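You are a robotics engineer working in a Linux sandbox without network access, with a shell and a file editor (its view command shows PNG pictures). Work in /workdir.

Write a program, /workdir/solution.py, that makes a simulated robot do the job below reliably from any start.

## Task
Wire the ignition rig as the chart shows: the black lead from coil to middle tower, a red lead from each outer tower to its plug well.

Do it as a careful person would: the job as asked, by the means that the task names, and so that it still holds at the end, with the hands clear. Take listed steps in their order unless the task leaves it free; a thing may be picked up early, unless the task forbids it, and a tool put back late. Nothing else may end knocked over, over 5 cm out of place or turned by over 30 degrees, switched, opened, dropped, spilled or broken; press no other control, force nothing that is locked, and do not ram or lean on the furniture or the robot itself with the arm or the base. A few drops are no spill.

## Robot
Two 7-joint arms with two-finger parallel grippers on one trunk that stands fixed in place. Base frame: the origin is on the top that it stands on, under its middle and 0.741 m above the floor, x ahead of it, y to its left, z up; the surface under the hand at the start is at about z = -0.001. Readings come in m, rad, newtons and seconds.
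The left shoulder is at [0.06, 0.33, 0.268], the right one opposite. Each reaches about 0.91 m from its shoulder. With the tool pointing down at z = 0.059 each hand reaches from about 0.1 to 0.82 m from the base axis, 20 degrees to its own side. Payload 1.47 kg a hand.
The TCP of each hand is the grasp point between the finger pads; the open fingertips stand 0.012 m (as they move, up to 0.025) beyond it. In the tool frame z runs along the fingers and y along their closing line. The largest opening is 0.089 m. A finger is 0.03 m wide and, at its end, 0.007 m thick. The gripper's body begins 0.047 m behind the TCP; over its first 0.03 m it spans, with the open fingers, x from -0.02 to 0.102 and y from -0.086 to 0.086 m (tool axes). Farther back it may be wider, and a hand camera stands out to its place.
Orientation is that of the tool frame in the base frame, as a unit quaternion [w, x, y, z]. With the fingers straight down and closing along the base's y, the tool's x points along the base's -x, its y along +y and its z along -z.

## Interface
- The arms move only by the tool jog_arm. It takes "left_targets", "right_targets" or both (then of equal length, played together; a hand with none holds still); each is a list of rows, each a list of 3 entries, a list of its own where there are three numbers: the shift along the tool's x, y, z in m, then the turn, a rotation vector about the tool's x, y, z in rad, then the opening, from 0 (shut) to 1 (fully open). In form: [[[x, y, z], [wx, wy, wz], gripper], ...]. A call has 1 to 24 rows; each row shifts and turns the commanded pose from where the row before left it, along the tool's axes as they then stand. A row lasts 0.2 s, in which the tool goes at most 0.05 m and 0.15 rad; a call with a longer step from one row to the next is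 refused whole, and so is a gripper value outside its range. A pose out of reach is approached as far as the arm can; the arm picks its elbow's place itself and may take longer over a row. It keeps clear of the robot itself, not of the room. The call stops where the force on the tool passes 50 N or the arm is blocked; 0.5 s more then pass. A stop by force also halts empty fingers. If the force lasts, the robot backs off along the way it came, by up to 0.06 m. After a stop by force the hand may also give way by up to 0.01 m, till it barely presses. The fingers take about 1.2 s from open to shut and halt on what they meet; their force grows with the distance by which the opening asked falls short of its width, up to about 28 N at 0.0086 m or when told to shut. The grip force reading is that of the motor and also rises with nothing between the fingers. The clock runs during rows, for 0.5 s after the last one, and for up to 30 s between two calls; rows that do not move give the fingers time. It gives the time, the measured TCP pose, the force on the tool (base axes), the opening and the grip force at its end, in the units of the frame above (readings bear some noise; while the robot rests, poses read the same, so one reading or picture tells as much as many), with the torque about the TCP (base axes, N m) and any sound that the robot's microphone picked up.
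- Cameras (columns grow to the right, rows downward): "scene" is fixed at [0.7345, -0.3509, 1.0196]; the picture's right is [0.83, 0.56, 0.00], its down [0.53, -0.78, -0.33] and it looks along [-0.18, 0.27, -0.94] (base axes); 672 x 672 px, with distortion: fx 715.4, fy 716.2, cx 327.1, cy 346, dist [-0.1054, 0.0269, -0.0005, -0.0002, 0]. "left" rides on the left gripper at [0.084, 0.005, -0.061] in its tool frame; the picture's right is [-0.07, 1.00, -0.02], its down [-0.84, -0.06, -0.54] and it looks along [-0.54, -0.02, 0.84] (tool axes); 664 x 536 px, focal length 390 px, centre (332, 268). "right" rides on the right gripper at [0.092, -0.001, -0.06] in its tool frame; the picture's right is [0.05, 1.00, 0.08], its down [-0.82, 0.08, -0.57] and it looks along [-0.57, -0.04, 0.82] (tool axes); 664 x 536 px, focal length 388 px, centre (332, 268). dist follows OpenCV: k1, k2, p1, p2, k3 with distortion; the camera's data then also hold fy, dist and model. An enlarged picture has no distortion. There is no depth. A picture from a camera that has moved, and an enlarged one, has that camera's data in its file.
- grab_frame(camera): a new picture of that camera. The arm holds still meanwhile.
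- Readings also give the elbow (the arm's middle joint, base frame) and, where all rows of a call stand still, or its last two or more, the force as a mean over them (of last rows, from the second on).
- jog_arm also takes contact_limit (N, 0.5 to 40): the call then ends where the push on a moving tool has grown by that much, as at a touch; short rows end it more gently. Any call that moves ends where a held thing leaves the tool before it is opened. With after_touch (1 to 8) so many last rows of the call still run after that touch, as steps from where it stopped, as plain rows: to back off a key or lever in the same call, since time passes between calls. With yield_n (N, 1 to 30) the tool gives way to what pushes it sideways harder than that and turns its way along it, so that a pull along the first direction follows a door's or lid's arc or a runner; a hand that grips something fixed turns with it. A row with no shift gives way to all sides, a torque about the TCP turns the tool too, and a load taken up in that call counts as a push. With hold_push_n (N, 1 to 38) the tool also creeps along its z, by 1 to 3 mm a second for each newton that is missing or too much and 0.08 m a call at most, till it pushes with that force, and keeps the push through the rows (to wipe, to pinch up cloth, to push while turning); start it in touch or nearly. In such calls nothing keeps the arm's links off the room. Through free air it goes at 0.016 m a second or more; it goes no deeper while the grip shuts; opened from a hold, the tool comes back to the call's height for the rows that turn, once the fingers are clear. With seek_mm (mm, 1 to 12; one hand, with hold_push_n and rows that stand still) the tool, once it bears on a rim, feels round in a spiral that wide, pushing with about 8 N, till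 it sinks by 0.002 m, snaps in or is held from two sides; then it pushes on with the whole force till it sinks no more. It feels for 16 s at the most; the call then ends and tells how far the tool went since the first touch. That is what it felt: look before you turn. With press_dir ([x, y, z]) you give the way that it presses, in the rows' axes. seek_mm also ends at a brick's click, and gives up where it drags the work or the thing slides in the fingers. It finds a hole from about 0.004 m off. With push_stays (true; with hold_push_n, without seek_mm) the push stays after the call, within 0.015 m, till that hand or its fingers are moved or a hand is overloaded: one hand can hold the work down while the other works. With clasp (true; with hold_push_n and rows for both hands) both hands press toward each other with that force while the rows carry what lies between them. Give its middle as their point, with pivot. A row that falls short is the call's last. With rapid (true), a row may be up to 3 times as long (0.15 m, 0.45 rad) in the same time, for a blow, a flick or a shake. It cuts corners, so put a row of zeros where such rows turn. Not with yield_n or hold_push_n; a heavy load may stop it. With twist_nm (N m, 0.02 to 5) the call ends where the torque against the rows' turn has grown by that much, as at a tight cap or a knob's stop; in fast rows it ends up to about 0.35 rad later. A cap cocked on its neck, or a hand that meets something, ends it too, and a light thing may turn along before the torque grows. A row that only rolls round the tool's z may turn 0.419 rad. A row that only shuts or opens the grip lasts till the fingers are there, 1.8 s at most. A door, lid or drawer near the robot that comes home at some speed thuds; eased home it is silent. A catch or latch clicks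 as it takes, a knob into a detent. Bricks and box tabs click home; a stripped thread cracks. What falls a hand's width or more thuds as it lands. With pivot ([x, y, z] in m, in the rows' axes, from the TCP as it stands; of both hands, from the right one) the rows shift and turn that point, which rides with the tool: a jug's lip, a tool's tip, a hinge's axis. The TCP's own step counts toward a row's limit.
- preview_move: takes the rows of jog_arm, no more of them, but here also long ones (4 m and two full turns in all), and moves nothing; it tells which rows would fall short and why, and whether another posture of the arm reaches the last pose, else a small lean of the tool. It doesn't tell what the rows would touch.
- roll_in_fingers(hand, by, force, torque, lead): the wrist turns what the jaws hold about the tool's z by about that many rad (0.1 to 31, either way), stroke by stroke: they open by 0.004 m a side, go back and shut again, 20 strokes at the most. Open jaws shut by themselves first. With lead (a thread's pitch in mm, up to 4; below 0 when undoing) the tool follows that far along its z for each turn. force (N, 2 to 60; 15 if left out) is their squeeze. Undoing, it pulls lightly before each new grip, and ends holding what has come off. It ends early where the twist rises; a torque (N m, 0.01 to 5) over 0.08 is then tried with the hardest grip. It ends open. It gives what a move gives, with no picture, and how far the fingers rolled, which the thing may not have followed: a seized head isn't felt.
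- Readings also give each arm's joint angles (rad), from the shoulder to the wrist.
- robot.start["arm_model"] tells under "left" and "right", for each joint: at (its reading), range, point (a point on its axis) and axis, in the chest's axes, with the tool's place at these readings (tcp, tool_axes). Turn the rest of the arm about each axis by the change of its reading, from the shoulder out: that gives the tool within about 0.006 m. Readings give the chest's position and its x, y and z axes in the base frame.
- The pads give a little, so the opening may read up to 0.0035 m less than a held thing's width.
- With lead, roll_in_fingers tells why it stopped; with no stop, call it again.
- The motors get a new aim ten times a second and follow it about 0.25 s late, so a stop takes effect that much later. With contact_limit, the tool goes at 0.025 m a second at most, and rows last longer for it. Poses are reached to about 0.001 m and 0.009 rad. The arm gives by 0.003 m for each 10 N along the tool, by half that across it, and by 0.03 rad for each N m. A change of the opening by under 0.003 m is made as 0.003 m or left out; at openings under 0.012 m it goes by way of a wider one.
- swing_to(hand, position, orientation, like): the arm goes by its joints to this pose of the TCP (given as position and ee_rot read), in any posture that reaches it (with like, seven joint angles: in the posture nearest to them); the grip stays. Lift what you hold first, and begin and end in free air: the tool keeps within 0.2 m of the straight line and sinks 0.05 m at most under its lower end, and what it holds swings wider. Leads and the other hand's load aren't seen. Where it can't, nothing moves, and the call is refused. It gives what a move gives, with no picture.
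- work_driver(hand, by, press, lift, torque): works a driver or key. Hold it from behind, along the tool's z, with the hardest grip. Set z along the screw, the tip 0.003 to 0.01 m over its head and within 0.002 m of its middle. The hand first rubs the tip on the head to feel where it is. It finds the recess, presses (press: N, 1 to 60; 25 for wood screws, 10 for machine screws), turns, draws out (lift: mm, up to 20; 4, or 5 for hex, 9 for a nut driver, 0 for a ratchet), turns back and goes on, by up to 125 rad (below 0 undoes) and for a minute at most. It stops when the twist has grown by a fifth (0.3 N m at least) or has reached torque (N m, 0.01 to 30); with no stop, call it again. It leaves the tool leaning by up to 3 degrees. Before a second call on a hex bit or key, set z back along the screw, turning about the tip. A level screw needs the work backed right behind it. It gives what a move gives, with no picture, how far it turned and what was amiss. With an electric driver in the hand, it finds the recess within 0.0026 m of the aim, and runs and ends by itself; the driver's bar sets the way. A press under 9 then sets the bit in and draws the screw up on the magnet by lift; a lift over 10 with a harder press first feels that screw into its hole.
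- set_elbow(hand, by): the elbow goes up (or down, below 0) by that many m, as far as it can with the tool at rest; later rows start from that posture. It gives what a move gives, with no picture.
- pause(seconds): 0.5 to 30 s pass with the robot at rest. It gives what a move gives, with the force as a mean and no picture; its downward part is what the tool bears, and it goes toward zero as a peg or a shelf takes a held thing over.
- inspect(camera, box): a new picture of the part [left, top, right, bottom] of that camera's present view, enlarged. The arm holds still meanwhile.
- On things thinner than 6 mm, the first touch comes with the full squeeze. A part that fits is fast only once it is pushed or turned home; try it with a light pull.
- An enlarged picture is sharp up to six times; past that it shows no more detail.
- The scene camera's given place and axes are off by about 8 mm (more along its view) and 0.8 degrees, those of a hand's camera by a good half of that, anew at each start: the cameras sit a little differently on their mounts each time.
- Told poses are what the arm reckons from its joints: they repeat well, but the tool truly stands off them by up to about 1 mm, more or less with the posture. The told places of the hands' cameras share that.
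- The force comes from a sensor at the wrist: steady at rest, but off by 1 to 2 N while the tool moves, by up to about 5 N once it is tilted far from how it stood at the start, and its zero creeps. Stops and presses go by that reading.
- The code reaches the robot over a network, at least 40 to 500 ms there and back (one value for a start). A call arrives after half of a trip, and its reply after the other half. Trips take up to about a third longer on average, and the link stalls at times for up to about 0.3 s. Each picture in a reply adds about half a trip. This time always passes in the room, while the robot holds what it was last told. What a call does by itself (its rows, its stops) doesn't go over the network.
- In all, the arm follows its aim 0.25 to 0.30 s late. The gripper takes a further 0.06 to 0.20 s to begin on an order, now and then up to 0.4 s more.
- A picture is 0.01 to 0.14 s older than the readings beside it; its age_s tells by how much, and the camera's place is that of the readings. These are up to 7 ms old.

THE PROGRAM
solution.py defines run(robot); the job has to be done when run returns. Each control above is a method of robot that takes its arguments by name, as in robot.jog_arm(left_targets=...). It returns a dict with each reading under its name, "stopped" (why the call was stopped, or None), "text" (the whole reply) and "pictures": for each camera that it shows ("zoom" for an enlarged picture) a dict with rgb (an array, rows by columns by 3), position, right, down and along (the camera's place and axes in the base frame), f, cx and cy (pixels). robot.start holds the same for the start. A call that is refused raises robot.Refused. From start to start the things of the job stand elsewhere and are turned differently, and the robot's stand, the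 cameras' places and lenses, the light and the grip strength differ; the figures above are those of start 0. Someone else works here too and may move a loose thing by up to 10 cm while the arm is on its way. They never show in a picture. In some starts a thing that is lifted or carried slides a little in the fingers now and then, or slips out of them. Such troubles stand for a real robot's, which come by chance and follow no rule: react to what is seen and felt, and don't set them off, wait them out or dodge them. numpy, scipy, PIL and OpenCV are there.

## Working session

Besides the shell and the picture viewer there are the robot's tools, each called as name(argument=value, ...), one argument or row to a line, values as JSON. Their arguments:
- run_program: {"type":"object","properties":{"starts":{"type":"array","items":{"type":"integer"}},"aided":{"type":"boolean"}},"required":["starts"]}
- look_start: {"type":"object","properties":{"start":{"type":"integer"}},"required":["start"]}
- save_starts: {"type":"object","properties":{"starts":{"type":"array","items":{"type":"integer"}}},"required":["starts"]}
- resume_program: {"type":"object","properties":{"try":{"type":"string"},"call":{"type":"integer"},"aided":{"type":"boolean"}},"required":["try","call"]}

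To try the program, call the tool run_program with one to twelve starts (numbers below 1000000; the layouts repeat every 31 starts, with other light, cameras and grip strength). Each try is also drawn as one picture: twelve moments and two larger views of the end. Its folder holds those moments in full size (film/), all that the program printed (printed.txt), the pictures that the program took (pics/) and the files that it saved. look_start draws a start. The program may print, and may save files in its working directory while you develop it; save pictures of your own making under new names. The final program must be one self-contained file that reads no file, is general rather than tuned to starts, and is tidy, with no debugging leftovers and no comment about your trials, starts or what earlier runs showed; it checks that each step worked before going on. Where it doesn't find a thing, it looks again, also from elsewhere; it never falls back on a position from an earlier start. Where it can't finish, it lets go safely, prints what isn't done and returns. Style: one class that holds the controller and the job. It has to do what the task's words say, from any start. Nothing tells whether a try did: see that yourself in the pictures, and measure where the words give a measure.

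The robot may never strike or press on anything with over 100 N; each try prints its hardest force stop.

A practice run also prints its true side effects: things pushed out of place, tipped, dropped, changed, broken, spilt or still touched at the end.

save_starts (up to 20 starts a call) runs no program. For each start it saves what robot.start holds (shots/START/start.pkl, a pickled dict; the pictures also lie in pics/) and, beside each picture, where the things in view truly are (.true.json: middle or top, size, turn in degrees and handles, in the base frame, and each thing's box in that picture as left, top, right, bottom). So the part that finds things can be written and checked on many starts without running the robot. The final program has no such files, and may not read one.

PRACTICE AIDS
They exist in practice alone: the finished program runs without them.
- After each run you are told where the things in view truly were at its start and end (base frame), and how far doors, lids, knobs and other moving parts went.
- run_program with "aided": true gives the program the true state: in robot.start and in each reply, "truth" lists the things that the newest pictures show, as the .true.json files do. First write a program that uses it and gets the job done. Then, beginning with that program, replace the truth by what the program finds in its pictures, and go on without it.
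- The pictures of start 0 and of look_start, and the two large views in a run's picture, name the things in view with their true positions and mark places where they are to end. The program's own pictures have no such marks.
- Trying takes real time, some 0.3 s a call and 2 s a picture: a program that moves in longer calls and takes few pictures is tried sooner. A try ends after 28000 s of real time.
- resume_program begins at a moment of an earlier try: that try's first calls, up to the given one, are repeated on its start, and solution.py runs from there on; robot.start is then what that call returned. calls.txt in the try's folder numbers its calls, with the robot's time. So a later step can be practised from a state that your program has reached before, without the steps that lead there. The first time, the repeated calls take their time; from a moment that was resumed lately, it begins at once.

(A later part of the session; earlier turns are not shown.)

```bash
cd /workdir && ls && wc -l src/*.py && cat src/00_head.py src/10_control.py src/20_camera.py
```

```text
__pycache__
dev
pics
runs
shots
solution.py
src
start0
view
  180 src/00_head.py
  230 src/10_control.py
   89 src/20_camera.py
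  133 src/30_rig.py
   70 src/35_chart.py
  176 src/40_boots.py
  156 src/50_leads.py
  172 src/60_plan.py
  119 src/70_act.py
   49 src/80_job.py
 1374 total
"""Wire the ignition rig: the black lead from coil to middle tower, then the red leads by the chart.

Each boot is found in 3D with a hand camera, gripped with the hand leaning, turned pin down
and pressed home till it clicks. Lengths are in metres, in the base frame unless said otherwise.
"""
import itertools
from types import SimpleNamespace as Record

import cv2
import numpy as np
from scipy.optimize import least_squares, linear_sum_assignment
from scipy.spatial import cKDTree
from scipy.spatial.transform import Rotation

UP = np.array([0.0, 0.0, 1.0])
HANDS = ("left", "right")
STILL = (np.zeros(3), np.zeros(3))

# The rig's own frame: origin under its middle on the board, x toward the coil, z up.
SOCKETS = {
    "1": (-0.190, 0.0, 0.064), "2": (-0.130, 0.0, 0.064),
    "3": (-0.070, 0.0, 0.064), "4": (-0.010, 0.0, 0.064),
    "A": (0.061, -0.024, 0.102), "B": (0.061, 0.024, 0.102),
    "C": (0.109, 0.024, 0.102), "D": (0.109, -0.024, 0.102),
    "middle": (0.085, 0.0, 0.112), "coil": (0.195, 0.0, 0.106),
}
SURVEYS = [  # sets of places from which the leads are looked at
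    [(-0.16, 0.08, 0.52), (-0.13, 0.35, 0.40), (0.13, 0.35, 0.40), (0.16, 0.08, 0.52)],
    [(0.35, 0.15, 0.42), (0.25, -0.25, 0.44), (-0.10, -0.25, 0.44), (-0.35, 0.15, 0.42)],
]
RIG_BOXES = [(0.0, 0.240, 0.062, 0.010), (-0.100, 0.123, 0.036, 0.064)]  # x, half x, half y, top
RIG_DRUMS = [(0.085, 0.0, 0.049, 0.085), (0.195, 0.0, 0.027, 0.094)]  # x, y, radius, top

# The chart's sheet leans back. Marks on it: to the right of its drawn disc's middle, and above that.
SHEET_AXES = np.array([(1.0, 0.0, 0.0), (0.0, 0.5, 0.866)])
SHEET = np.array([(-0.286, -0.162), (0.134, 0.135)])  # two opposite corners
CHART_PRINT = [  # rounded boxes: middle, half sizes, radius, darkness
    (0, 0, 0, 0, 0.048, 1.0), (0.092, 0, 0, 0, 0.008, 1.2), (-0.167, -0.006, 0.097, 0.032, 0.004, 0.2),
    *[(u, v, 0, 0, 0.012, -0.7) for u in (-0.023, 0.023) for v in (-0.023, 0.023)],
    (-0.080, 0.114, 0.188, 0.008, 0, 0.55), (-0.092, 0.090, 0.176, 0.005, 0, 0.35),
    (-0.129, -0.123, 0.138, 0.006, 0, 0.45)]
WELL_NUMBERS = [(-0.2436 + 0.0504 * k, 0.0) for k in range(4)]  # 1 to 4 in the drawing
RED_FIGURES = [(-0.1524 + 0.085 * k, -0.101) for k in range(4)]  # what follows "A to" ... "D to"
CHART_PRINT += [(u, v, 0.004, 0.009, 0, 0.5) for u, v in WELL_NUMBERS + RED_FIGURES]

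# A boot is given by the middle of its face and by the axis along which its pin points.
PIN_LENGTH, PIN_RADIUS = 0.016, 0.0034
BARREL_LENGTH, BARREL_RADIUS = 0.024, 0.0085
BOOT_LENGTH = 0.044
OUTLINE = np.array(  # along the axis, sideways, toward the outline's top; outward along, sideways
    [(s / 1000, side * across / 1000, front / 1000, ahead, side * (1 - ahead))
     for side in (-1, 1) for s, across, front, ahead in [
         (16, 0.5, 2.35, 1), (16, 1.4, 1.95, 1), (13.5, 3.4, 0, 0), (11.5, 3.4, 0, 0), (9.5, 3.4, 0, 0),
         (7, 3.4, 0, 0), (4.5, 3.4, 0, 0), (2, 3.4, 0, 0), (0, 0.6, -3.35, 1), (0, 1.8, -2.9, 1),
         (0, 0.6, 8.5, 1), (0, 2.0, 8.25, 1), (0, 4.6, 7.15, 1), (0, 5.9, 6.1, 1), (0, 7.0, 4.8, 1),
         (0, 7.7, 3.6, 1), (-1.5, 8.5, 0, 0), (-4, 8.5, 0, 0), (-9, 8.5, 0, 0), (-15, 8.5, 0, 0),
         (-21.5, 8.5, 0, 0), (-27, 7.35, 0, 0), (-31, 6.4, 0, 0), (-35, 5.45, 0, 0), (-39, 4.95, 0, 0),
         (-42, 4.7, 0, 0)]])
ON_PIN, AT_PIN_TIP = OUTLINE[:, 0] > 0, OUTLINE[:, 0] > 0.015
AT_PIN_FOOT = (OUTLINE[:, 0] == 0) & (abs(OUTLINE[:, 1]) < PIN_RADIUS)
ANY_WAY = np.diag([0.004] * 3 + [0.15] * 3)  # how far a roughly found boot may be shifted and tilted
IN_FINGERS = np.array([  # the same for a held one, in its own axes
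    (0.001, 0, 0, 0, 0, 0), (0, 0.0007, 0, 0, 0, 0), (0, 0, 0.003, 0, 0, 0),
    (0.0015, 0, 0, 0.1, 0, 0), (0, 0, 0, 0, 0.02, 0)])
COLOURS = ("red", "black")
CABLE_RADIUS = 0.0035
CABLE_LENGTH = {"black": 0.261, "red": 0.424}

# The hand, in the tool frame.
WIDE, OPEN, NARROW, SHUT = 0.033, 0.025, 0.021, 0.0
FULL_OPENING = 0.089
FINGER = np.array([(x, y, z) for x in (-0.016, 0.016)  # a hull round a finger, y from its pad
                   for y, z in [(-0.0007, 0.026), (0.013, 0.026), (0.036, -0.035), (-0.0007, -0.035)]])
FINGER_WIDTH = 0.03
FINGER_CORNER = np.array([-FINGER_WIDTH / 2, 0.0, 0.0247])
HAND_BALLS = np.array(  # x, y, z, radius
    [(x, side * y, z, radius) for side in (-1, 1) for x, y, z, radius in [
        (-0.0125, 0.0165, 0.0222, 0.0035), (0.0, 0.016, 0.021, 0.004),
        (0.0125, 0.0165, 0.0222, 0.0035), (-0.007, 0.018, 0.006, 0.008),
        (0.007, 0.018, 0.006, 0.008), (0.0, 0.018, -0.010, 0.014), (0.0, 0.026, -0.026, 0.014),
        (0.0, 0.044, -0.040, 0.009), (0.0, 0.056, -0.044, 0.008), (-0.008, 0.040, -0.058, 0.012),
        (0.008, 0.040, -0.058, 0.012), (0.0, 0.026, -0.078, 0.028), (0.0, 0.020, -0.102, 0.034),
        (0.0, 0.014, -0.130, 0.039)]]
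    + [(0.0, 0.0, -0.068, 0.024), (-0.038, 0.0, -0.102, 0.025), (0.065, 0.0, -0.108, 0.016),
       (0.0, 0.0, -0.165, 0.045), (0.0, 0.0, -0.210, 0.046), (0.0, 0.0, -0.255, 0.052)])
# A grip: the pin's lean from the tool's x toward its z, how far the fingers pass the boot's axis,
# and how far its face stands ahead of them.
GRIPS = np.array([*itertools.product((0.1, 0.35, 0.6, 0.8, 1.0), (0.005, 0.007, 0.013), (0.004,)),
                  *itertools.product((0.6, 0.8, 1.0), (0.005, 0.007), (-0.005,))])
STAND_OFF = 0.06  # the hand comes at a boot from this far back
HOVER = 0.028  # a carried boot's face stops this high over its socket
ON_RIM = 0.0135  # a pushed boot whose face stays higher than this has missed the hole
RIM_PUSH, FULL_PUSH = 5.5, 41.0  # newtons
STIFFNESS = 3300.0  # of the arm, in newtons a metre
PROBES = [(0, 0)] + [(radius, first + k * np.pi / 3)  # where the hole is felt for: how far off, which way
                     for radius, first in [(0.0018, 0), (0.0031, np.pi / 6), (0.0038, 0)]
                     for k in (0, 3, 1, 4, 2, 5)]

# The numbers that make a plan, each with its least and greatest value and its usual change.
DRAFT = np.array(
    [(0, 99, 0), (0.02, 1.05, 0.12), (0.004, 0.014, 0.0012), (-0.006, 0.006, 0.002)]  # choice, grip
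    + [(-9, 9, 0.1), (-9, 12, 0.15), (0.035, 0.2, 0.02)]  # hand at boot, at socket; last height
    + 2 * [(-2, 2, 0.04), (-2, 2, 0.04), (0.11, 0.4, 0.025), (0, 1, 0.2), (0, 1, 0.2)]  # way points
    + 7 * [(-4, 4, 0.35)])  # the first posture
# A carry in steps, as weights of its key points: where the boot is, how far it has swung and spun.
ROUTE_STEPS = np.maximum(1 - abs(np.r_[0, np.linspace(1, 4, 16), 4.5, 5, 6][:, None] - np.arange(7)), 0)
SEED_LOW = np.array([-1.0, -0.6, -0.9, 1.0, -2.8, -1.0, -2.8])  # postures with the elbow up
SEED_HIGH = np.array([1.4, 0.8, 0.9, 2.6, 2.8, 2.0, 2.8])


def unit(v):
    return v / np.maximum(np.linalg.norm(v, axis=-1, keepdims=True), 1e-12)


def length(v):
    return np.linalg.norm(v, axis=-1)


def turn(rotvec):
    """Rotation matrices for rotation vectors of any batch shape."""
    rotvec = np.asarray(rotvec, float)
    return Rotation.from_rotvec(rotvec.reshape(-1, 3)).as_matrix().reshape(rotvec.shape + (3,))


def turn_between(a, b):
    """The least rotation vector that takes direction a to direction b."""
    axis = np.cross(a, b)
    return unit(axis) * np.arctan2(length(axis), np.sum(a * b, axis=-1))[..., None]


def bearing(v):
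    return np.arctan2(v[..., 1], v[..., 0])


def level(angle):
    """Level unit vectors with these bearings."""
    return np.stack([np.cos(angle), np.sin(angle), np.zeros_like(angle)], axis=-1)


def all_round(count):
    """Directions spread evenly over the sphere."""
    z = np.linspace(-1, 1, count)[:, None]
    return level(2.39996 * np.arange(count)) * np.sqrt(1 - z ** 2) + z * UP


def disc(radius):
    return cv2.getStructuringElement(cv2.MORPH_ELLIPSE, (2 * radius + 1, 2 * radius + 1))


def wrapped(angle):
    return (angle + np.pi) % (2 * np.pi) - np.pi


def excess(value, limit):
    return np.maximum(value - limit, 0)


class IgnitionJob:
    """The robot's controller and the job. A step that fails raises RuntimeError."""

    def __init__(self, robot):
        self.robot = robot
        self.now = dict(robot.start)
        self.random = np.random.default_rng(0)
        self.hand = "right"
        self.opening = dict.fromkeys(HANDS, FULL_OPENING)
        self.mount, self.mount_error = {}, {}
        for self.hand in HANDS:
            place, axes = self.pose()
            view = self.as_view(robot.start["pictures"][self.hand])
            self.mount[self.hand] = (axes.T @ (view.origin - place), axes.T @ view.axes)
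        self.rig_origin, self.rig_axes = np.zeros(3), np.eye(3)
        self.grey = {}  # the board's colour in each hand's camera
        self.wiring = []  # for each lead, in the order of the work: colour, socket, socket
        self.loose = np.zeros((0, 3))  # where boots lay before the present lead was taken up
        self.plugged = {}  # socket -> colour of the boot in it
        self.arches = {}  # first socket of a lead -> points along its cable
        self.views = []  # of the latest survey
        self.chart = np.zeros((0, 3))  # points on the chart and its stand

    # ---------------------------------------------------------------- moving the arm

    def call(self, control, **arguments):
        reply = getattr(self.robot, control)(**arguments)
        self.now.update(reply)
        return reply

    def reading(self, name):
        return np.array(self.now[f"{self.hand}_{name}"], float)

    def pose(self):
        quaternion = np.roll(self.reading("ee_rot"), -1)
        return self.reading("position"), Rotation.from_quat(quaternion).as_matrix()

    def jog(self, steps, control="jog_arm", **options):
        """Send (shift, turn) steps in the tool's axes, with the opening that is set."""
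        grip = self.opening[self.hand] / FULL_OPENING
        rows = [[[*map(float, shift)], [*map(float, spin)], grip] for shift, spin in steps]
        for first in range(0, len(rows), 24):
            reply = self.call(control, **{f"{self.hand}_targets": rows[first:first + 24]}, **options)
            if reply["stopped"]:
                break
        return reply

        self.opening[self.hand] = opening
        self.jog([STILL])

    def steps_through(self, poses, pace, turn_pace):
        place, axes = self.pose()
        steps = []
        for goal, goal_axes in poses:
            spin = Rotation.from_matrix(axes.T @ goal_axes).as_rotvec()
            count = int(max(length(goal - place) / pace, length(spin) / turn_pace)) + 1
            steps += [((axes @ turn(spin * k / count)).T @ (goal - place) / count, spin / count)
                      for k in range(count)]
            place, axes = goal, goal_axes
        return steps

    def follow(self, poses, pace=0.04, **options):
        """Go through the poses on straight lines; tell whether the last one was reached."""
        reply = self.jog(self.steps_through(poses, pace, 0.145) + [STILL], **options)
        (place, axes), (goal, goal_axes) = self.pose(), poses[-1]
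        return not reply["stopped"] and length(place - goal) < 0.006 and abs(axes - goal_axes).max() < 0.06

    def can_follow(self, poses):
        reply = self.jog(self.steps_through(poses, np.inf, np.inf), "preview_move")
        return not str(reply.get(f"{self.hand} hand would fall short")).startswith("row")

    def raised(self, joints, height):
        """The pose and posture after rising to a height, drawn in a little toward the shoulder."""
        places, axes, pivots, _ = self.forward(joints[None])
        rise = max(0.0, height - places[0, 2])
        inward = (pivots[0, 0] - places[0]) * [1, 1, 0]
        path = places[0] + np.linspace(0, rise, 6)[:, None] * (UP + 0.6 * inward)
        postures, miss = self.track(joints[None], path[None], np.tile(axes, (1, 6, 1, 1)))
        return Record(pose=(path[-1], axes[0]), postures=postures[0], rise=rise, miss=miss.max())

    def travel(self, joints):
        """Swing through free air to a posture, going as high as it takes to clear the room."""
        routes = []
        for height in (0.0, 0.30, 0.38, 0.46):
            start = self.raised(self.reading("joint angles"), height)
            end = self.raised(joints, height)
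            swing = np.linspace(start.postures[-1], end.postures[-1], 25)
            postures = np.vstack([start.postures, swing, end.postures])
            hard, soft = self.posture_clearance(postures)
            cost = (height + 100 * (start.miss + end.miss) + 40 * np.maximum(0.04 - hard, 0).sum()
                    + 10 * np.maximum(0.03 - soft, 0).sum())
            routes.append((cost, start, end))
        for _, start, end in sorted(routes, key=lambda route: route[0]):
            if start.rise and not self.follow([start.pose]):
                continue
            place, axes = end.pose
            try:
                reply = self.call(
                    "swing_to", hand=self.hand, position=place.tolist(),
                    orientation=np.roll(Rotation.from_matrix(axes).as_quat(), 1).tolist(),
                    like=end.postures[-1].tolist())
            except self.robot.Refused:
                continue
            goal = self.forward(joints[None])[0][0]
            return not reply["stopped"] and self.follow([(goal, axes)])
        return False

    def park(self):
        """Bring the hand up and back to its own shoulder's side."""
        side = 1 if self.hand == "left" else -1
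        self.follow([self.raised(self.reading("joint angles"), 0.38).pose])
        place, axes = np.array([0.25, side * 0.30, 0.40]), np.diag([-1.0, 1.0, -1.0])
        spins = turn(np.linspace(0, 2 * np.pi, 8, endpoint=False)[:, None] * UP) @ axes
        joints = self.best_posture(np.tile(place, (8, 1)), spins)
        return joints is not None and self.travel(joints)

    # ---------------------------------------------------------------- kinematics

    def forward(self, joints):
        """Tool places, tool axes, joint points and joint axes for a batch of postures."""
        model = self.robot.start["arm_model"][self.hand]
        axes, shift = np.tile(np.eye(3), (len(joints), 1, 1)), np.array(self.now["chest position"])
        pivots, hinges = [], []
        for angle, point, hinge in zip((joints - model["at"]).T, np.array(model["point"]),
                                       unit(np.array(model["axis"]))):
            pivots.append(axes @ point + shift)
            hinges.append(axes @ hinge)
            axes = axes @ turn(angle[:, None] * hinge)
            shift = pivots[-1] - axes @ point
        tool = Rotation.from_matrix(np.transpose(model["tool_axes"])).as_matrix()
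        return axes @ model["tcp"] + shift, axes @ tool, np.stack(pivots, 1), np.stack(hinges, 1)

    def solve(self, joints, places, axes, rounds):
        """Move postures toward poses with the least joint motion, as the arm itself does."""
        low, high = np.transpose(self.robot.start["arm_model"][self.hand]["range"])
        for _ in range(rounds):
            at, at_axes, pivots, hinges = self.forward(joints)
            spin = Rotation.from_matrix(axes @ at_axes.transpose(0, 2, 1)).as_rotvec()
            error = np.hstack([places - at, 0.3 * spin])
            jacobian = np.concatenate([np.cross(hinges, at[:, None] - pivots), 0.3 * hinges], 2)
            normal = jacobian.transpose(0, 2, 1) @ jacobian + 1e-4 * np.eye(6)
            step = (jacobian @ np.linalg.solve(normal, error[..., None]))[..., 0]
            step /= np.maximum(1, np.abs(step).max(1, keepdims=True) / 0.5)
            joints = np.clip(joints + step, low + 0.05, high - 0.05)
        return joints, length(error)

    def seek_postures(self, places, axes, seeds):
        """Postures that reach the poses, each with the index of its pose."""
        index = np.repeat(np.arange(len(places)), seeds)
        joints = self.random.uniform(SEED_LOW, SEED_HIGH, (len(index), 7))
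        joints[::seeds] = self.reading("joint angles")
        joints, miss = self.solve(joints, places[index], axes[index], 25)
        return joints[miss < 5e-4], index[miss < 5e-4]

    def track(self, joints, places, axes):
        """The postures that the arm takes along each path, and by how much it falls short."""
        postures, misses = [], []
        for k in range(places.shape[1]):
            joints, miss = self.solve(joints, places[:, k], axes[:, k], 4)
            postures.append(joints)
            misses.append(miss)
        return np.stack(postures, 1), np.stack(misses, 1)

    def strain(self, joints):
        """How ill postures suit the arm: joints near their ends, stretched out, elbow low."""
        low, high = np.transpose(self.robot.start["arm_model"][self.hand]["range"])
        room = np.minimum(joints - low, high - joints)
        elbow = self.forward(joints)[2][:, 3, 2]
        return (40 * (np.maximum(0.4 - room, 0) ** 2).sum(1) + 8 * np.maximum(0.33 - elbow, 0)
                + 15 * (excess([-1.0, 0.85, -1.0], joints[:, 1::2]) ** 2).sum(1)
                + 0.5 * excess(abs(joints[:, 2]), 1.2))

    def best_posture(self, places, axes, extra=0.0):
        """The handiest clear posture for any one of the poses, or None."""
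        joints, index = self.seek_postures(places, axes, 12)
        if not len(joints):
            return None
        hard, soft = self.posture_clearance(joints)
        cost = (self.strain(joints) + 0.25 * length(joints - self.reading("joint angles"))
                + 60 * np.maximum(0.05 - np.minimum(hard, soft), 0)
                + np.broadcast_to(extra, len(places))[index] + 1000 * (hard < 0.02))
        return joints[cost.argmin()] if cost.min() < 1000 else None

    # ---------------------------------------------------------------- the room

    def from_rig(self, points):
        return np.asarray(points) @ self.rig_axes.T + self.rig_origin

    def to_rig(self, points):
        return (points - self.rig_origin) @ self.rig_axes

    def socket(self, name):
        return self.from_rig(SOCKETS[name])

    def rig_distance(self, points):
        """Signed distance from the rig and the boots that stand in it."""
        x, y, z = np.moveaxis(self.to_rig(points), -1, 0)
        drums = RIG_DRUMS + [(a, b, 0.009, top + BARREL_LENGTH * (name in self.plugged))
                             for name, (a, b, top) in SOCKETS.items()]
        drums += [(*SOCKETS[name][:2], 0.006, SOCKETS[name][2] + BOOT_LENGTH) for name in self.plugged]
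        solids = [(np.hypot(x - a, y - b) - radius, z - top) for a, b, radius, top in drums]
        solids += [(np.maximum(abs(x - a) - half_x, abs(y) - half_y), z - top)
                   for a, half_x, half_y, top in RIG_BOXES]
        return np.min([np.where((beside > 0) & (above > 0), np.hypot(beside, above),
                                np.maximum(beside, above)) for beside, above in solids], axis=0)

    @staticmethod
    def cloud_distance(cloud, points, limit):
        distance = np.full(points.shape[:-1], limit)
        if len(cloud):
            near = ((points > cloud.min(0) - limit) & (points < cloud.max(0) + limit)).all(-1)
            distance[near] = cKDTree(cloud).query(points[near], eps=0.05, distance_upper_bound=limit)[0]
        return np.minimum(distance, limit)

    def clearance(self, points, radii, own=None):
        """The room between balls and what is rigid, and between them and the cables' loops."""
        limit = np.max(radii) + 0.04
        trunk = np.hypot(points[..., 0], points[..., 1]) - 0.06
        chart = self.cloud_distance(self.chart, points, limit + 0.03) - 0.02
        _, across, height = np.moveaxis(self.to_rig(points), -1, 0)
        hard = np.min([height, trunk, chart], axis=0)
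        near = np.maximum(abs(across) - 0.11, height - 0.21) < radii
        hard[near] = np.minimum(hard[near], self.rig_distance(points[near]))
        loops = [np.linspace(arch, arch[::-1], 14)[:7].reshape(-1, 3)
                 for name, arch in self.arches.items() if name != own]
        soft = self.cloud_distance(np.vstack([np.zeros((0, 3)), *loops]), points, limit)
        return np.array([hard - radii, soft - radii - CABLE_RADIUS])

    def hand_balls(self, places, axes):
        lens, lens_axes = self.mount[self.hand]
        balls = np.vstack([HAND_BALLS, [*(lens - 0.016 * lens_axes[:, 2]), 0.022]])
        return places[..., None, :] + balls[:, :3] @ np.swapaxes(axes, -1, -2), balls[:, 3]

    def arm_balls(self, joints):
        pivots = self.forward(joints)[2]
        return np.linspace(pivots[:, 3], pivots[:, 5], 6, axis=1), 0.065

    def posture_clearance(self, joints):
        return np.minimum(self.clearance(*self.hand_balls(*self.forward(joints)[:2])).min(-1),
                          self.clearance(*self.arm_balls(joints)).min(-1))

    def crowding(self, points, radii, wanted, own=None):
        """The cost of sets of balls that have less room than wanted."""
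        hard, soft = self.clearance(points, radii, own)
        lack, caught = excess(1, hard / wanted).max(-1), excess(0.006, soft).max(-1)
        return 3 * lack + 60 * np.log1p(excess(lack, 0.5)) + 60 * caught + 500 * excess(caught, 0.022)

    def hand_crowding(self, places, axes, own=None, margin=0.0015):
        """The farther a part of the hand is from the fingertips, the more room it is given."""
        points, radii = self.hand_balls(places, axes)
        behind = 0.022 - self.hand_balls(np.zeros(3), np.eye(3))[0][:, 2]
        return self.crowding(points, radii, np.minimum(margin + 0.15 * behind, 0.03), own)
    # ---------------------------------------------------------------- cameras

    @staticmethod
    def as_view(picture):
        axes = np.column_stack([picture["right"], picture["down"], picture["along"]])
        return Record(rgb=np.asarray(picture["rgb"]), origin=np.array(picture["position"], float),
                      axes=Rotation.from_matrix(axes).as_matrix(), bend=picture.get("dist"),
                      focal=np.array([picture["f"], picture.get("fy") or picture["f"]]),
                      centre=np.array([picture["cx"], picture["cy"]]) - 0.5)

    @staticmethod
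    def corrected(view, error):
        """The view with its camera shifted and turned, in the camera's own axes."""
        return Record(**{**vars(view), "origin": view.origin + view.axes @ error[:3],
                         "axes": view.axes @ turn(error[3:])})

    @staticmethod
    def project(view, points):
        """Pixels and depths of points; what lies far outside the view lands off the picture."""
        local = (points - view.origin) @ view.axes
        depth = np.maximum(local[..., 2], 1e-4)
        flat = np.clip(local[..., :2] / depth[..., None], -1.5, 1.5)
        if view.bend is not None:
            square = (flat ** 2).sum(-1, keepdims=True)
            flat = flat * (1 + view.bend[0] * square + view.bend[1] * square ** 2)
        return view.centre + view.focal * flat, depth

    @staticmethod
    def rays(view, pixels):
        """Directions through pixels of a view without distortion, scaled to a depth of one."""
        flat = (pixels - view.centre) / view.focal
        return np.concatenate([flat, np.ones_like(flat[..., :1])], -1) @ view.axes.T

    @staticmethod
    def in_picture(view, pixels, margin=0):
        size = np.array(view.rgb.shape[1::-1]) - 1
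        return ((pixels >= margin) & (pixels <= size - margin)).all(-1)

    @staticmethod
    def sample(image, pixels):
        """Interpolated values of an image at pixels of any batch shape; zero outside it."""
        flat = pixels.reshape(-1, 2).astype(np.float32)
        grid = np.vstack([flat, np.zeros((1024 - len(flat) % 1024, 2), np.float32)])
        values = cv2.remap(image, grid.reshape(-1, 1024, 2), None, cv2.INTER_LINEAR)
        return values.reshape(len(grid), -1)[:len(flat)].reshape(pixels.shape[:-1] + image.shape[2:])

    def picture(self, around=None, span=0.1):
        """A view from the hand; with around, one enlarged to about that span round that point."""
        if around is None:
            picture = self.call("grab_frame", camera=self.hand)["pictures"][self.hand]
        else:
            (place, axes), (lens, lens_axes) = self.pose(), self.mount[self.hand]
            whole = self.as_view(self.robot.start["pictures"][self.hand])
            whole.origin, whole.axes = place + axes @ lens, axes @ lens_axes
            pixel, depth = self.project(whole, around)
            size = np.array(whole.rgb.shape[1::-1])
            half = size / 2 * np.clip(span * whole.focal[1] / depth / size[1], 1 / 6, 1)
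            pixel = np.clip(pixel, half, size - half)
            box = np.r_[pixel - half, pixel + half].round().astype(int).tolist()
            picture = self.call("inspect", camera=self.hand, box=box)["pictures"]["zoom"]
        return self.corrected(self.as_view(picture), self.mount_error.get(self.hand, np.zeros(6)))

    def past_fingers(self, view):
        """A map of a fresh view: zero where a finger may show in it, one elsewhere."""
        clear, (place, axes) = np.ones(view.rgb.shape[:2], np.float32), self.pose()
        for side in (-1, 1):
            finger = (FINGER + [0, self.reading("grip_width") / 2, 0]) * [1, side, 1]
            corners = self.project(view, place + finger @ axes.T)[0]
            cv2.fillConvexPoly(clear, cv2.convexHull(np.int32(corners)), 0)
        return clear

    def look(self, target, eye, wide=np.zeros(3)):
        """A view of a point from as near to the eye as the arm gets, its rows along wide; or None."""
        lens, lens_axes = self.mount[self.hand]
        above_shoulder = self.forward(self.reading("joint angles")[None])[2][0, 0] + [0.3, 0, 0.2]
        places, axes, extra = [], [], []
        for share, roll in itertools.product((0, 0.2, 0.4, 0.7), np.arange(12) * np.pi / 6):
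            origin = eye + share * (above_shoulder - eye)
            camera = turn(turn_between(-UP, unit(target - origin))) @ np.diag([1.0, -1.0, -1.0])
            tool = camera @ turn(roll * UP) @ turn([-0.12, 0, 0]) @ lens_axes.T
            places.append(origin - tool @ lens)
            axes.append(tool)
            extra.append(20 * length(origin - eye) + 1 + tool[2, 2] - 3 * abs(tool[:, 1] @ wide))
        for _ in range(2):
            joints = self.best_posture(np.array(places), np.array(axes), np.array(extra))
            if joints is not None and self.travel(joints):
                return self.picture()
        return None
```

```bash
cd /workdir && cat src/70_act.py src/80_job.py
```

```text
    # ---------------------------------------------------------------- handling a boot

    def holds_boot(self):
        return 0.0135 < self.reading("grip_width") < 0.0195 and self.opening[self.hand] == SHUT

    def reach_for(self, choices):
        """Go to the start of a good plan that the arm agrees to follow; give that plan, or None."""
        plans, refused = [], []
        for bearable in (10, 12, 16, 22, 30):
            plans = sorted(plans + [self.plan(choices, refused)], key=lambda plan: plan.cost)
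            if plans[0].cost < bearable:
                plan = plans.pop(0)
                if self.travel(plan.ready) and self.can_follow([*zip(plan.places, plan.axes)]):
                    return plan
                refused.append(plan)
        return None

    def face_boot(self, choices):
        """Bring the hand before a boot that a close look bears out; give the plan and that boot."""
        for _ in range(3):
            plan = choices and self.reach_for(choices)
            if not plan:
                break
            boot = self.confirm(plan.boot)
            if boot and length(boot.face - plan.boot.face) < 0.005 and boot.axis @ plan.boot.axis > 0.98:
                return plan, boot
            self.let_go()
            choices = boot and [(boot, plan.socket)]
        return None, None

    def shove(self, boot, place, axes, margin):
        """The least shift along the closing line that keeps the fingers off the leads round a boot."""
        x, y, z = ((boot.litter + CABLE_RADIUS * UP - place) @ axes).T
        y = y[(abs(x) < FINGER_WIDTH / 2 + margin) & (z < FINGER_CORNER[2] + margin)]
        shift = min(np.linspace(-0.016, 0.016, 17),
                    key=lambda shift: excess(0.0185 + margin, abs(y - shift)).sum() + 0.3 * abs(shift))
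        return shift * unit(axes[:, 1] * [1, 1, 0])

    def pick(self, plan, boot):
        """Grip the boot. Where a lead lies close to it, the fingertips first shove it away from that."""
        held = turn(turn_between(plan.boot.axis, boot.axis)) @ plan.axes[0] @ plan.grip.axes
        place, axes = self.tool_pose(plan.grip, boot.face, held)
        too_low = excess(0.009, self.to_rig(place + axes @ FINGER_CORNER)[2])
        over = place + too_low * axes[:, 2] / min(axes[2, 2], -0.4)
        opening = self.opening[self.hand] = NARROW if too_low else WIDE
        self.follow([(place - 0.025 * axes[:, 2], axes)], pace=0.015)
        for margin in (0.004, 0.008, 0.012):
            shift = self.shove(boot, place, axes, margin) * (too_low > 0)
            way = [over] * 3 + [over + shift] * 3 + [place + shift]
            self.follow([(point, axes) for point in way], pace=0.005, contact_limit=6)
            if length(self.pose()[0] - way[-1]) < 0.0025:
                self.set_grip(SHUT)
                return self.holds_boot()
            self.set_grip(opening + 0.012)
            self.set_grip(opening)
        return False

    def carry(self, plan):
        poses = [*zip(plan.places, plan.axes)]
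        return all(self.follow(part, pace=0.025) and self.holds_boot()
                   for part in (poses[1:6], poses[6:-1]))

    def press(self, grip, goal):
        """Push the held boot down step by step, giving way sideways, and take the load off again.

        Tell whether it clicked, and how high over the socket its face came to stand."""
        (start, axes), rest = self.pose(), self.reading("contact_force")
        shift, aim = (ON_RIM - 0.0015 - (start + axes @ grip.face - goal)[2]) * UP, start
        for _ in range(24):
            reply = self.jog([(axes.T @ shift / 2, np.zeros(3))] * 2 + [STILL])
            aim = aim + shift
            place, load = self.pose()[0], self.reading("contact_force") - rest
            height = (place + axes @ grip.face - goal)[2]
            clicked = "snap" in str(reply.get("heard"))
            spare = (RIM_PUSH if height > ON_RIM else FULL_PUSH) - load[2]
            if clicked or reply["stopped"] or spare < 0 or height < -0.006:
                break
            shift = np.clip(np.r_[load[:2], -spare - 3] / STIFFNESS, [-0.002, -0.002, -0.004], 0.002)
        if not reply["stopped"]:
            self.jog([(axes.T @ (place - aim) / 3, np.zeros(3))] * 3 + [STILL])
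        return clicked, height

    def plug(self, plan):
        """Set the pin in its socket, feeling round for the hole if need be, and press it home."""
        goal, upright = self.socket(plan.socket), self.upright(plan.side)
        misses = jams = 0
        while misses < len(PROBES) and jams < 3 and self.holds_boot():
            grip = self.gauge(plan.grip, plan.boot.colour)
            radius, way = PROBES[misses]
            place, axes = self.tool_pose(grip, goal + radius * level(plan.side + way), upright)
            room = self.clearance(*self.hand_balls(place, axes))[0].min()
            if grip.body < 0.35 or grip.pin < 0.2 or room < -0.004:
                break
            self.follow([(place + rise * UP, axes) for rise in (HOVER - 0.003, PIN_LENGTH + 0.003)], 0.008)
            clicked, height = self.press(grip, goal)
            if clicked:
                return True
            place, axes = self.pose()
            self.follow([(place + (HOVER - height) * UP, axes)], pace=0.005)
            misses += height > ON_RIM
            jams += not ON_RIM < height < PIN_LENGTH + 0.003
        return False

    def put_back(self, plan):
        """Go back along the carry from wherever it ended, and lay the boot down if it is held."""
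        reached = length(plan.places[:-1] - self.pose()[0]).argmin()
        poses = [*zip(plan.places, plan.axes)][reached:0:-1]
        if poses and self.opening[self.hand] == SHUT and self.reading("grip_width") > 0.003:
            self.follow(poses + [(plan.places[0] + 0.008 * UP, plan.axes[0])], pace=0.025)
        self.let_go()

    def let_go(self, aside=0.0):
        """Open the fingers and draw the hand back along them, then aside from the rig's length."""
        self.set_grip(OPEN)
        place, axes = self.pose()
        back = 0.005 * UP - STAND_OFF * axes[:, 2]
        aside = aside * np.sign(self.to_rig(place + 3 * back)[1]) * self.rig_axes[:, 1]
        self.follow([(place + back, axes), (place + 1.7 * back + aside, axes)], pace=0.018)

    # ---------------------------------------------------------------- the job

    def plug_one_end(self, colour, *ends):
        """Make one attempt at the next end of a lead, a red one's tower first; tell whether it clicked."""
        tied = next((name for name in ends if name in self.plugged), None)
        names = [name for name in ends if name != tied][:2 if colour == "black" else 1]
        boots = self.seek_ends(colour, tied)
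        plan, boot = self.face_boot([*itertools.product(boots, names)])
        if not plan:
            return False
        if not (self.pick(plan, boot) and self.carry(plan) and self.plug(plan)):
            self.put_back(plan)
            return False
        self.let_go(aside=0.06)
        self.plugged[plan.socket] = colour
        other = self.seated(tied) if tied else Record(face=plan.landing, axis=-UP)
        self.arches[tied or plan.socket] = self.arch(self.seated(plan.socket), other)
        return True

    def open_leads(self):
        return [lead for lead in self.wiring if not set(lead[1:]) <= set(self.plugged)]

    def wire(self):
        self.find_rig()
        failures = 0
        for _ in range(40):
            self.take_stock()
            if not self.open_leads():
                return
            failures = 0 if self.plug_one_end(*self.open_leads()[0]) else failures + 1
            if failures == 7:
                break
        raise RuntimeError("too many attempts failed")

    def work(self):
        """Do the job, or as much of it as can be done, and end with the hands clear."""
        try:
            self.wire()
            print("Wired:", ", ".join(f"{first} to {second}" for _, first, second in self.wiring))
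        except (RuntimeError, self.robot.Refused) as trouble:
            left = [f"the {colour} lead from {first} to {second}" for colour, first, second in self.open_leads()]
            print(f"Not done: {', '.join(left) or 'the wiring'} ({trouble}).")
            if self.opening[self.hand] == SHUT:
                self.let_go()
        self.park()


def run(robot):
    IgnitionJob(robot).work()
```

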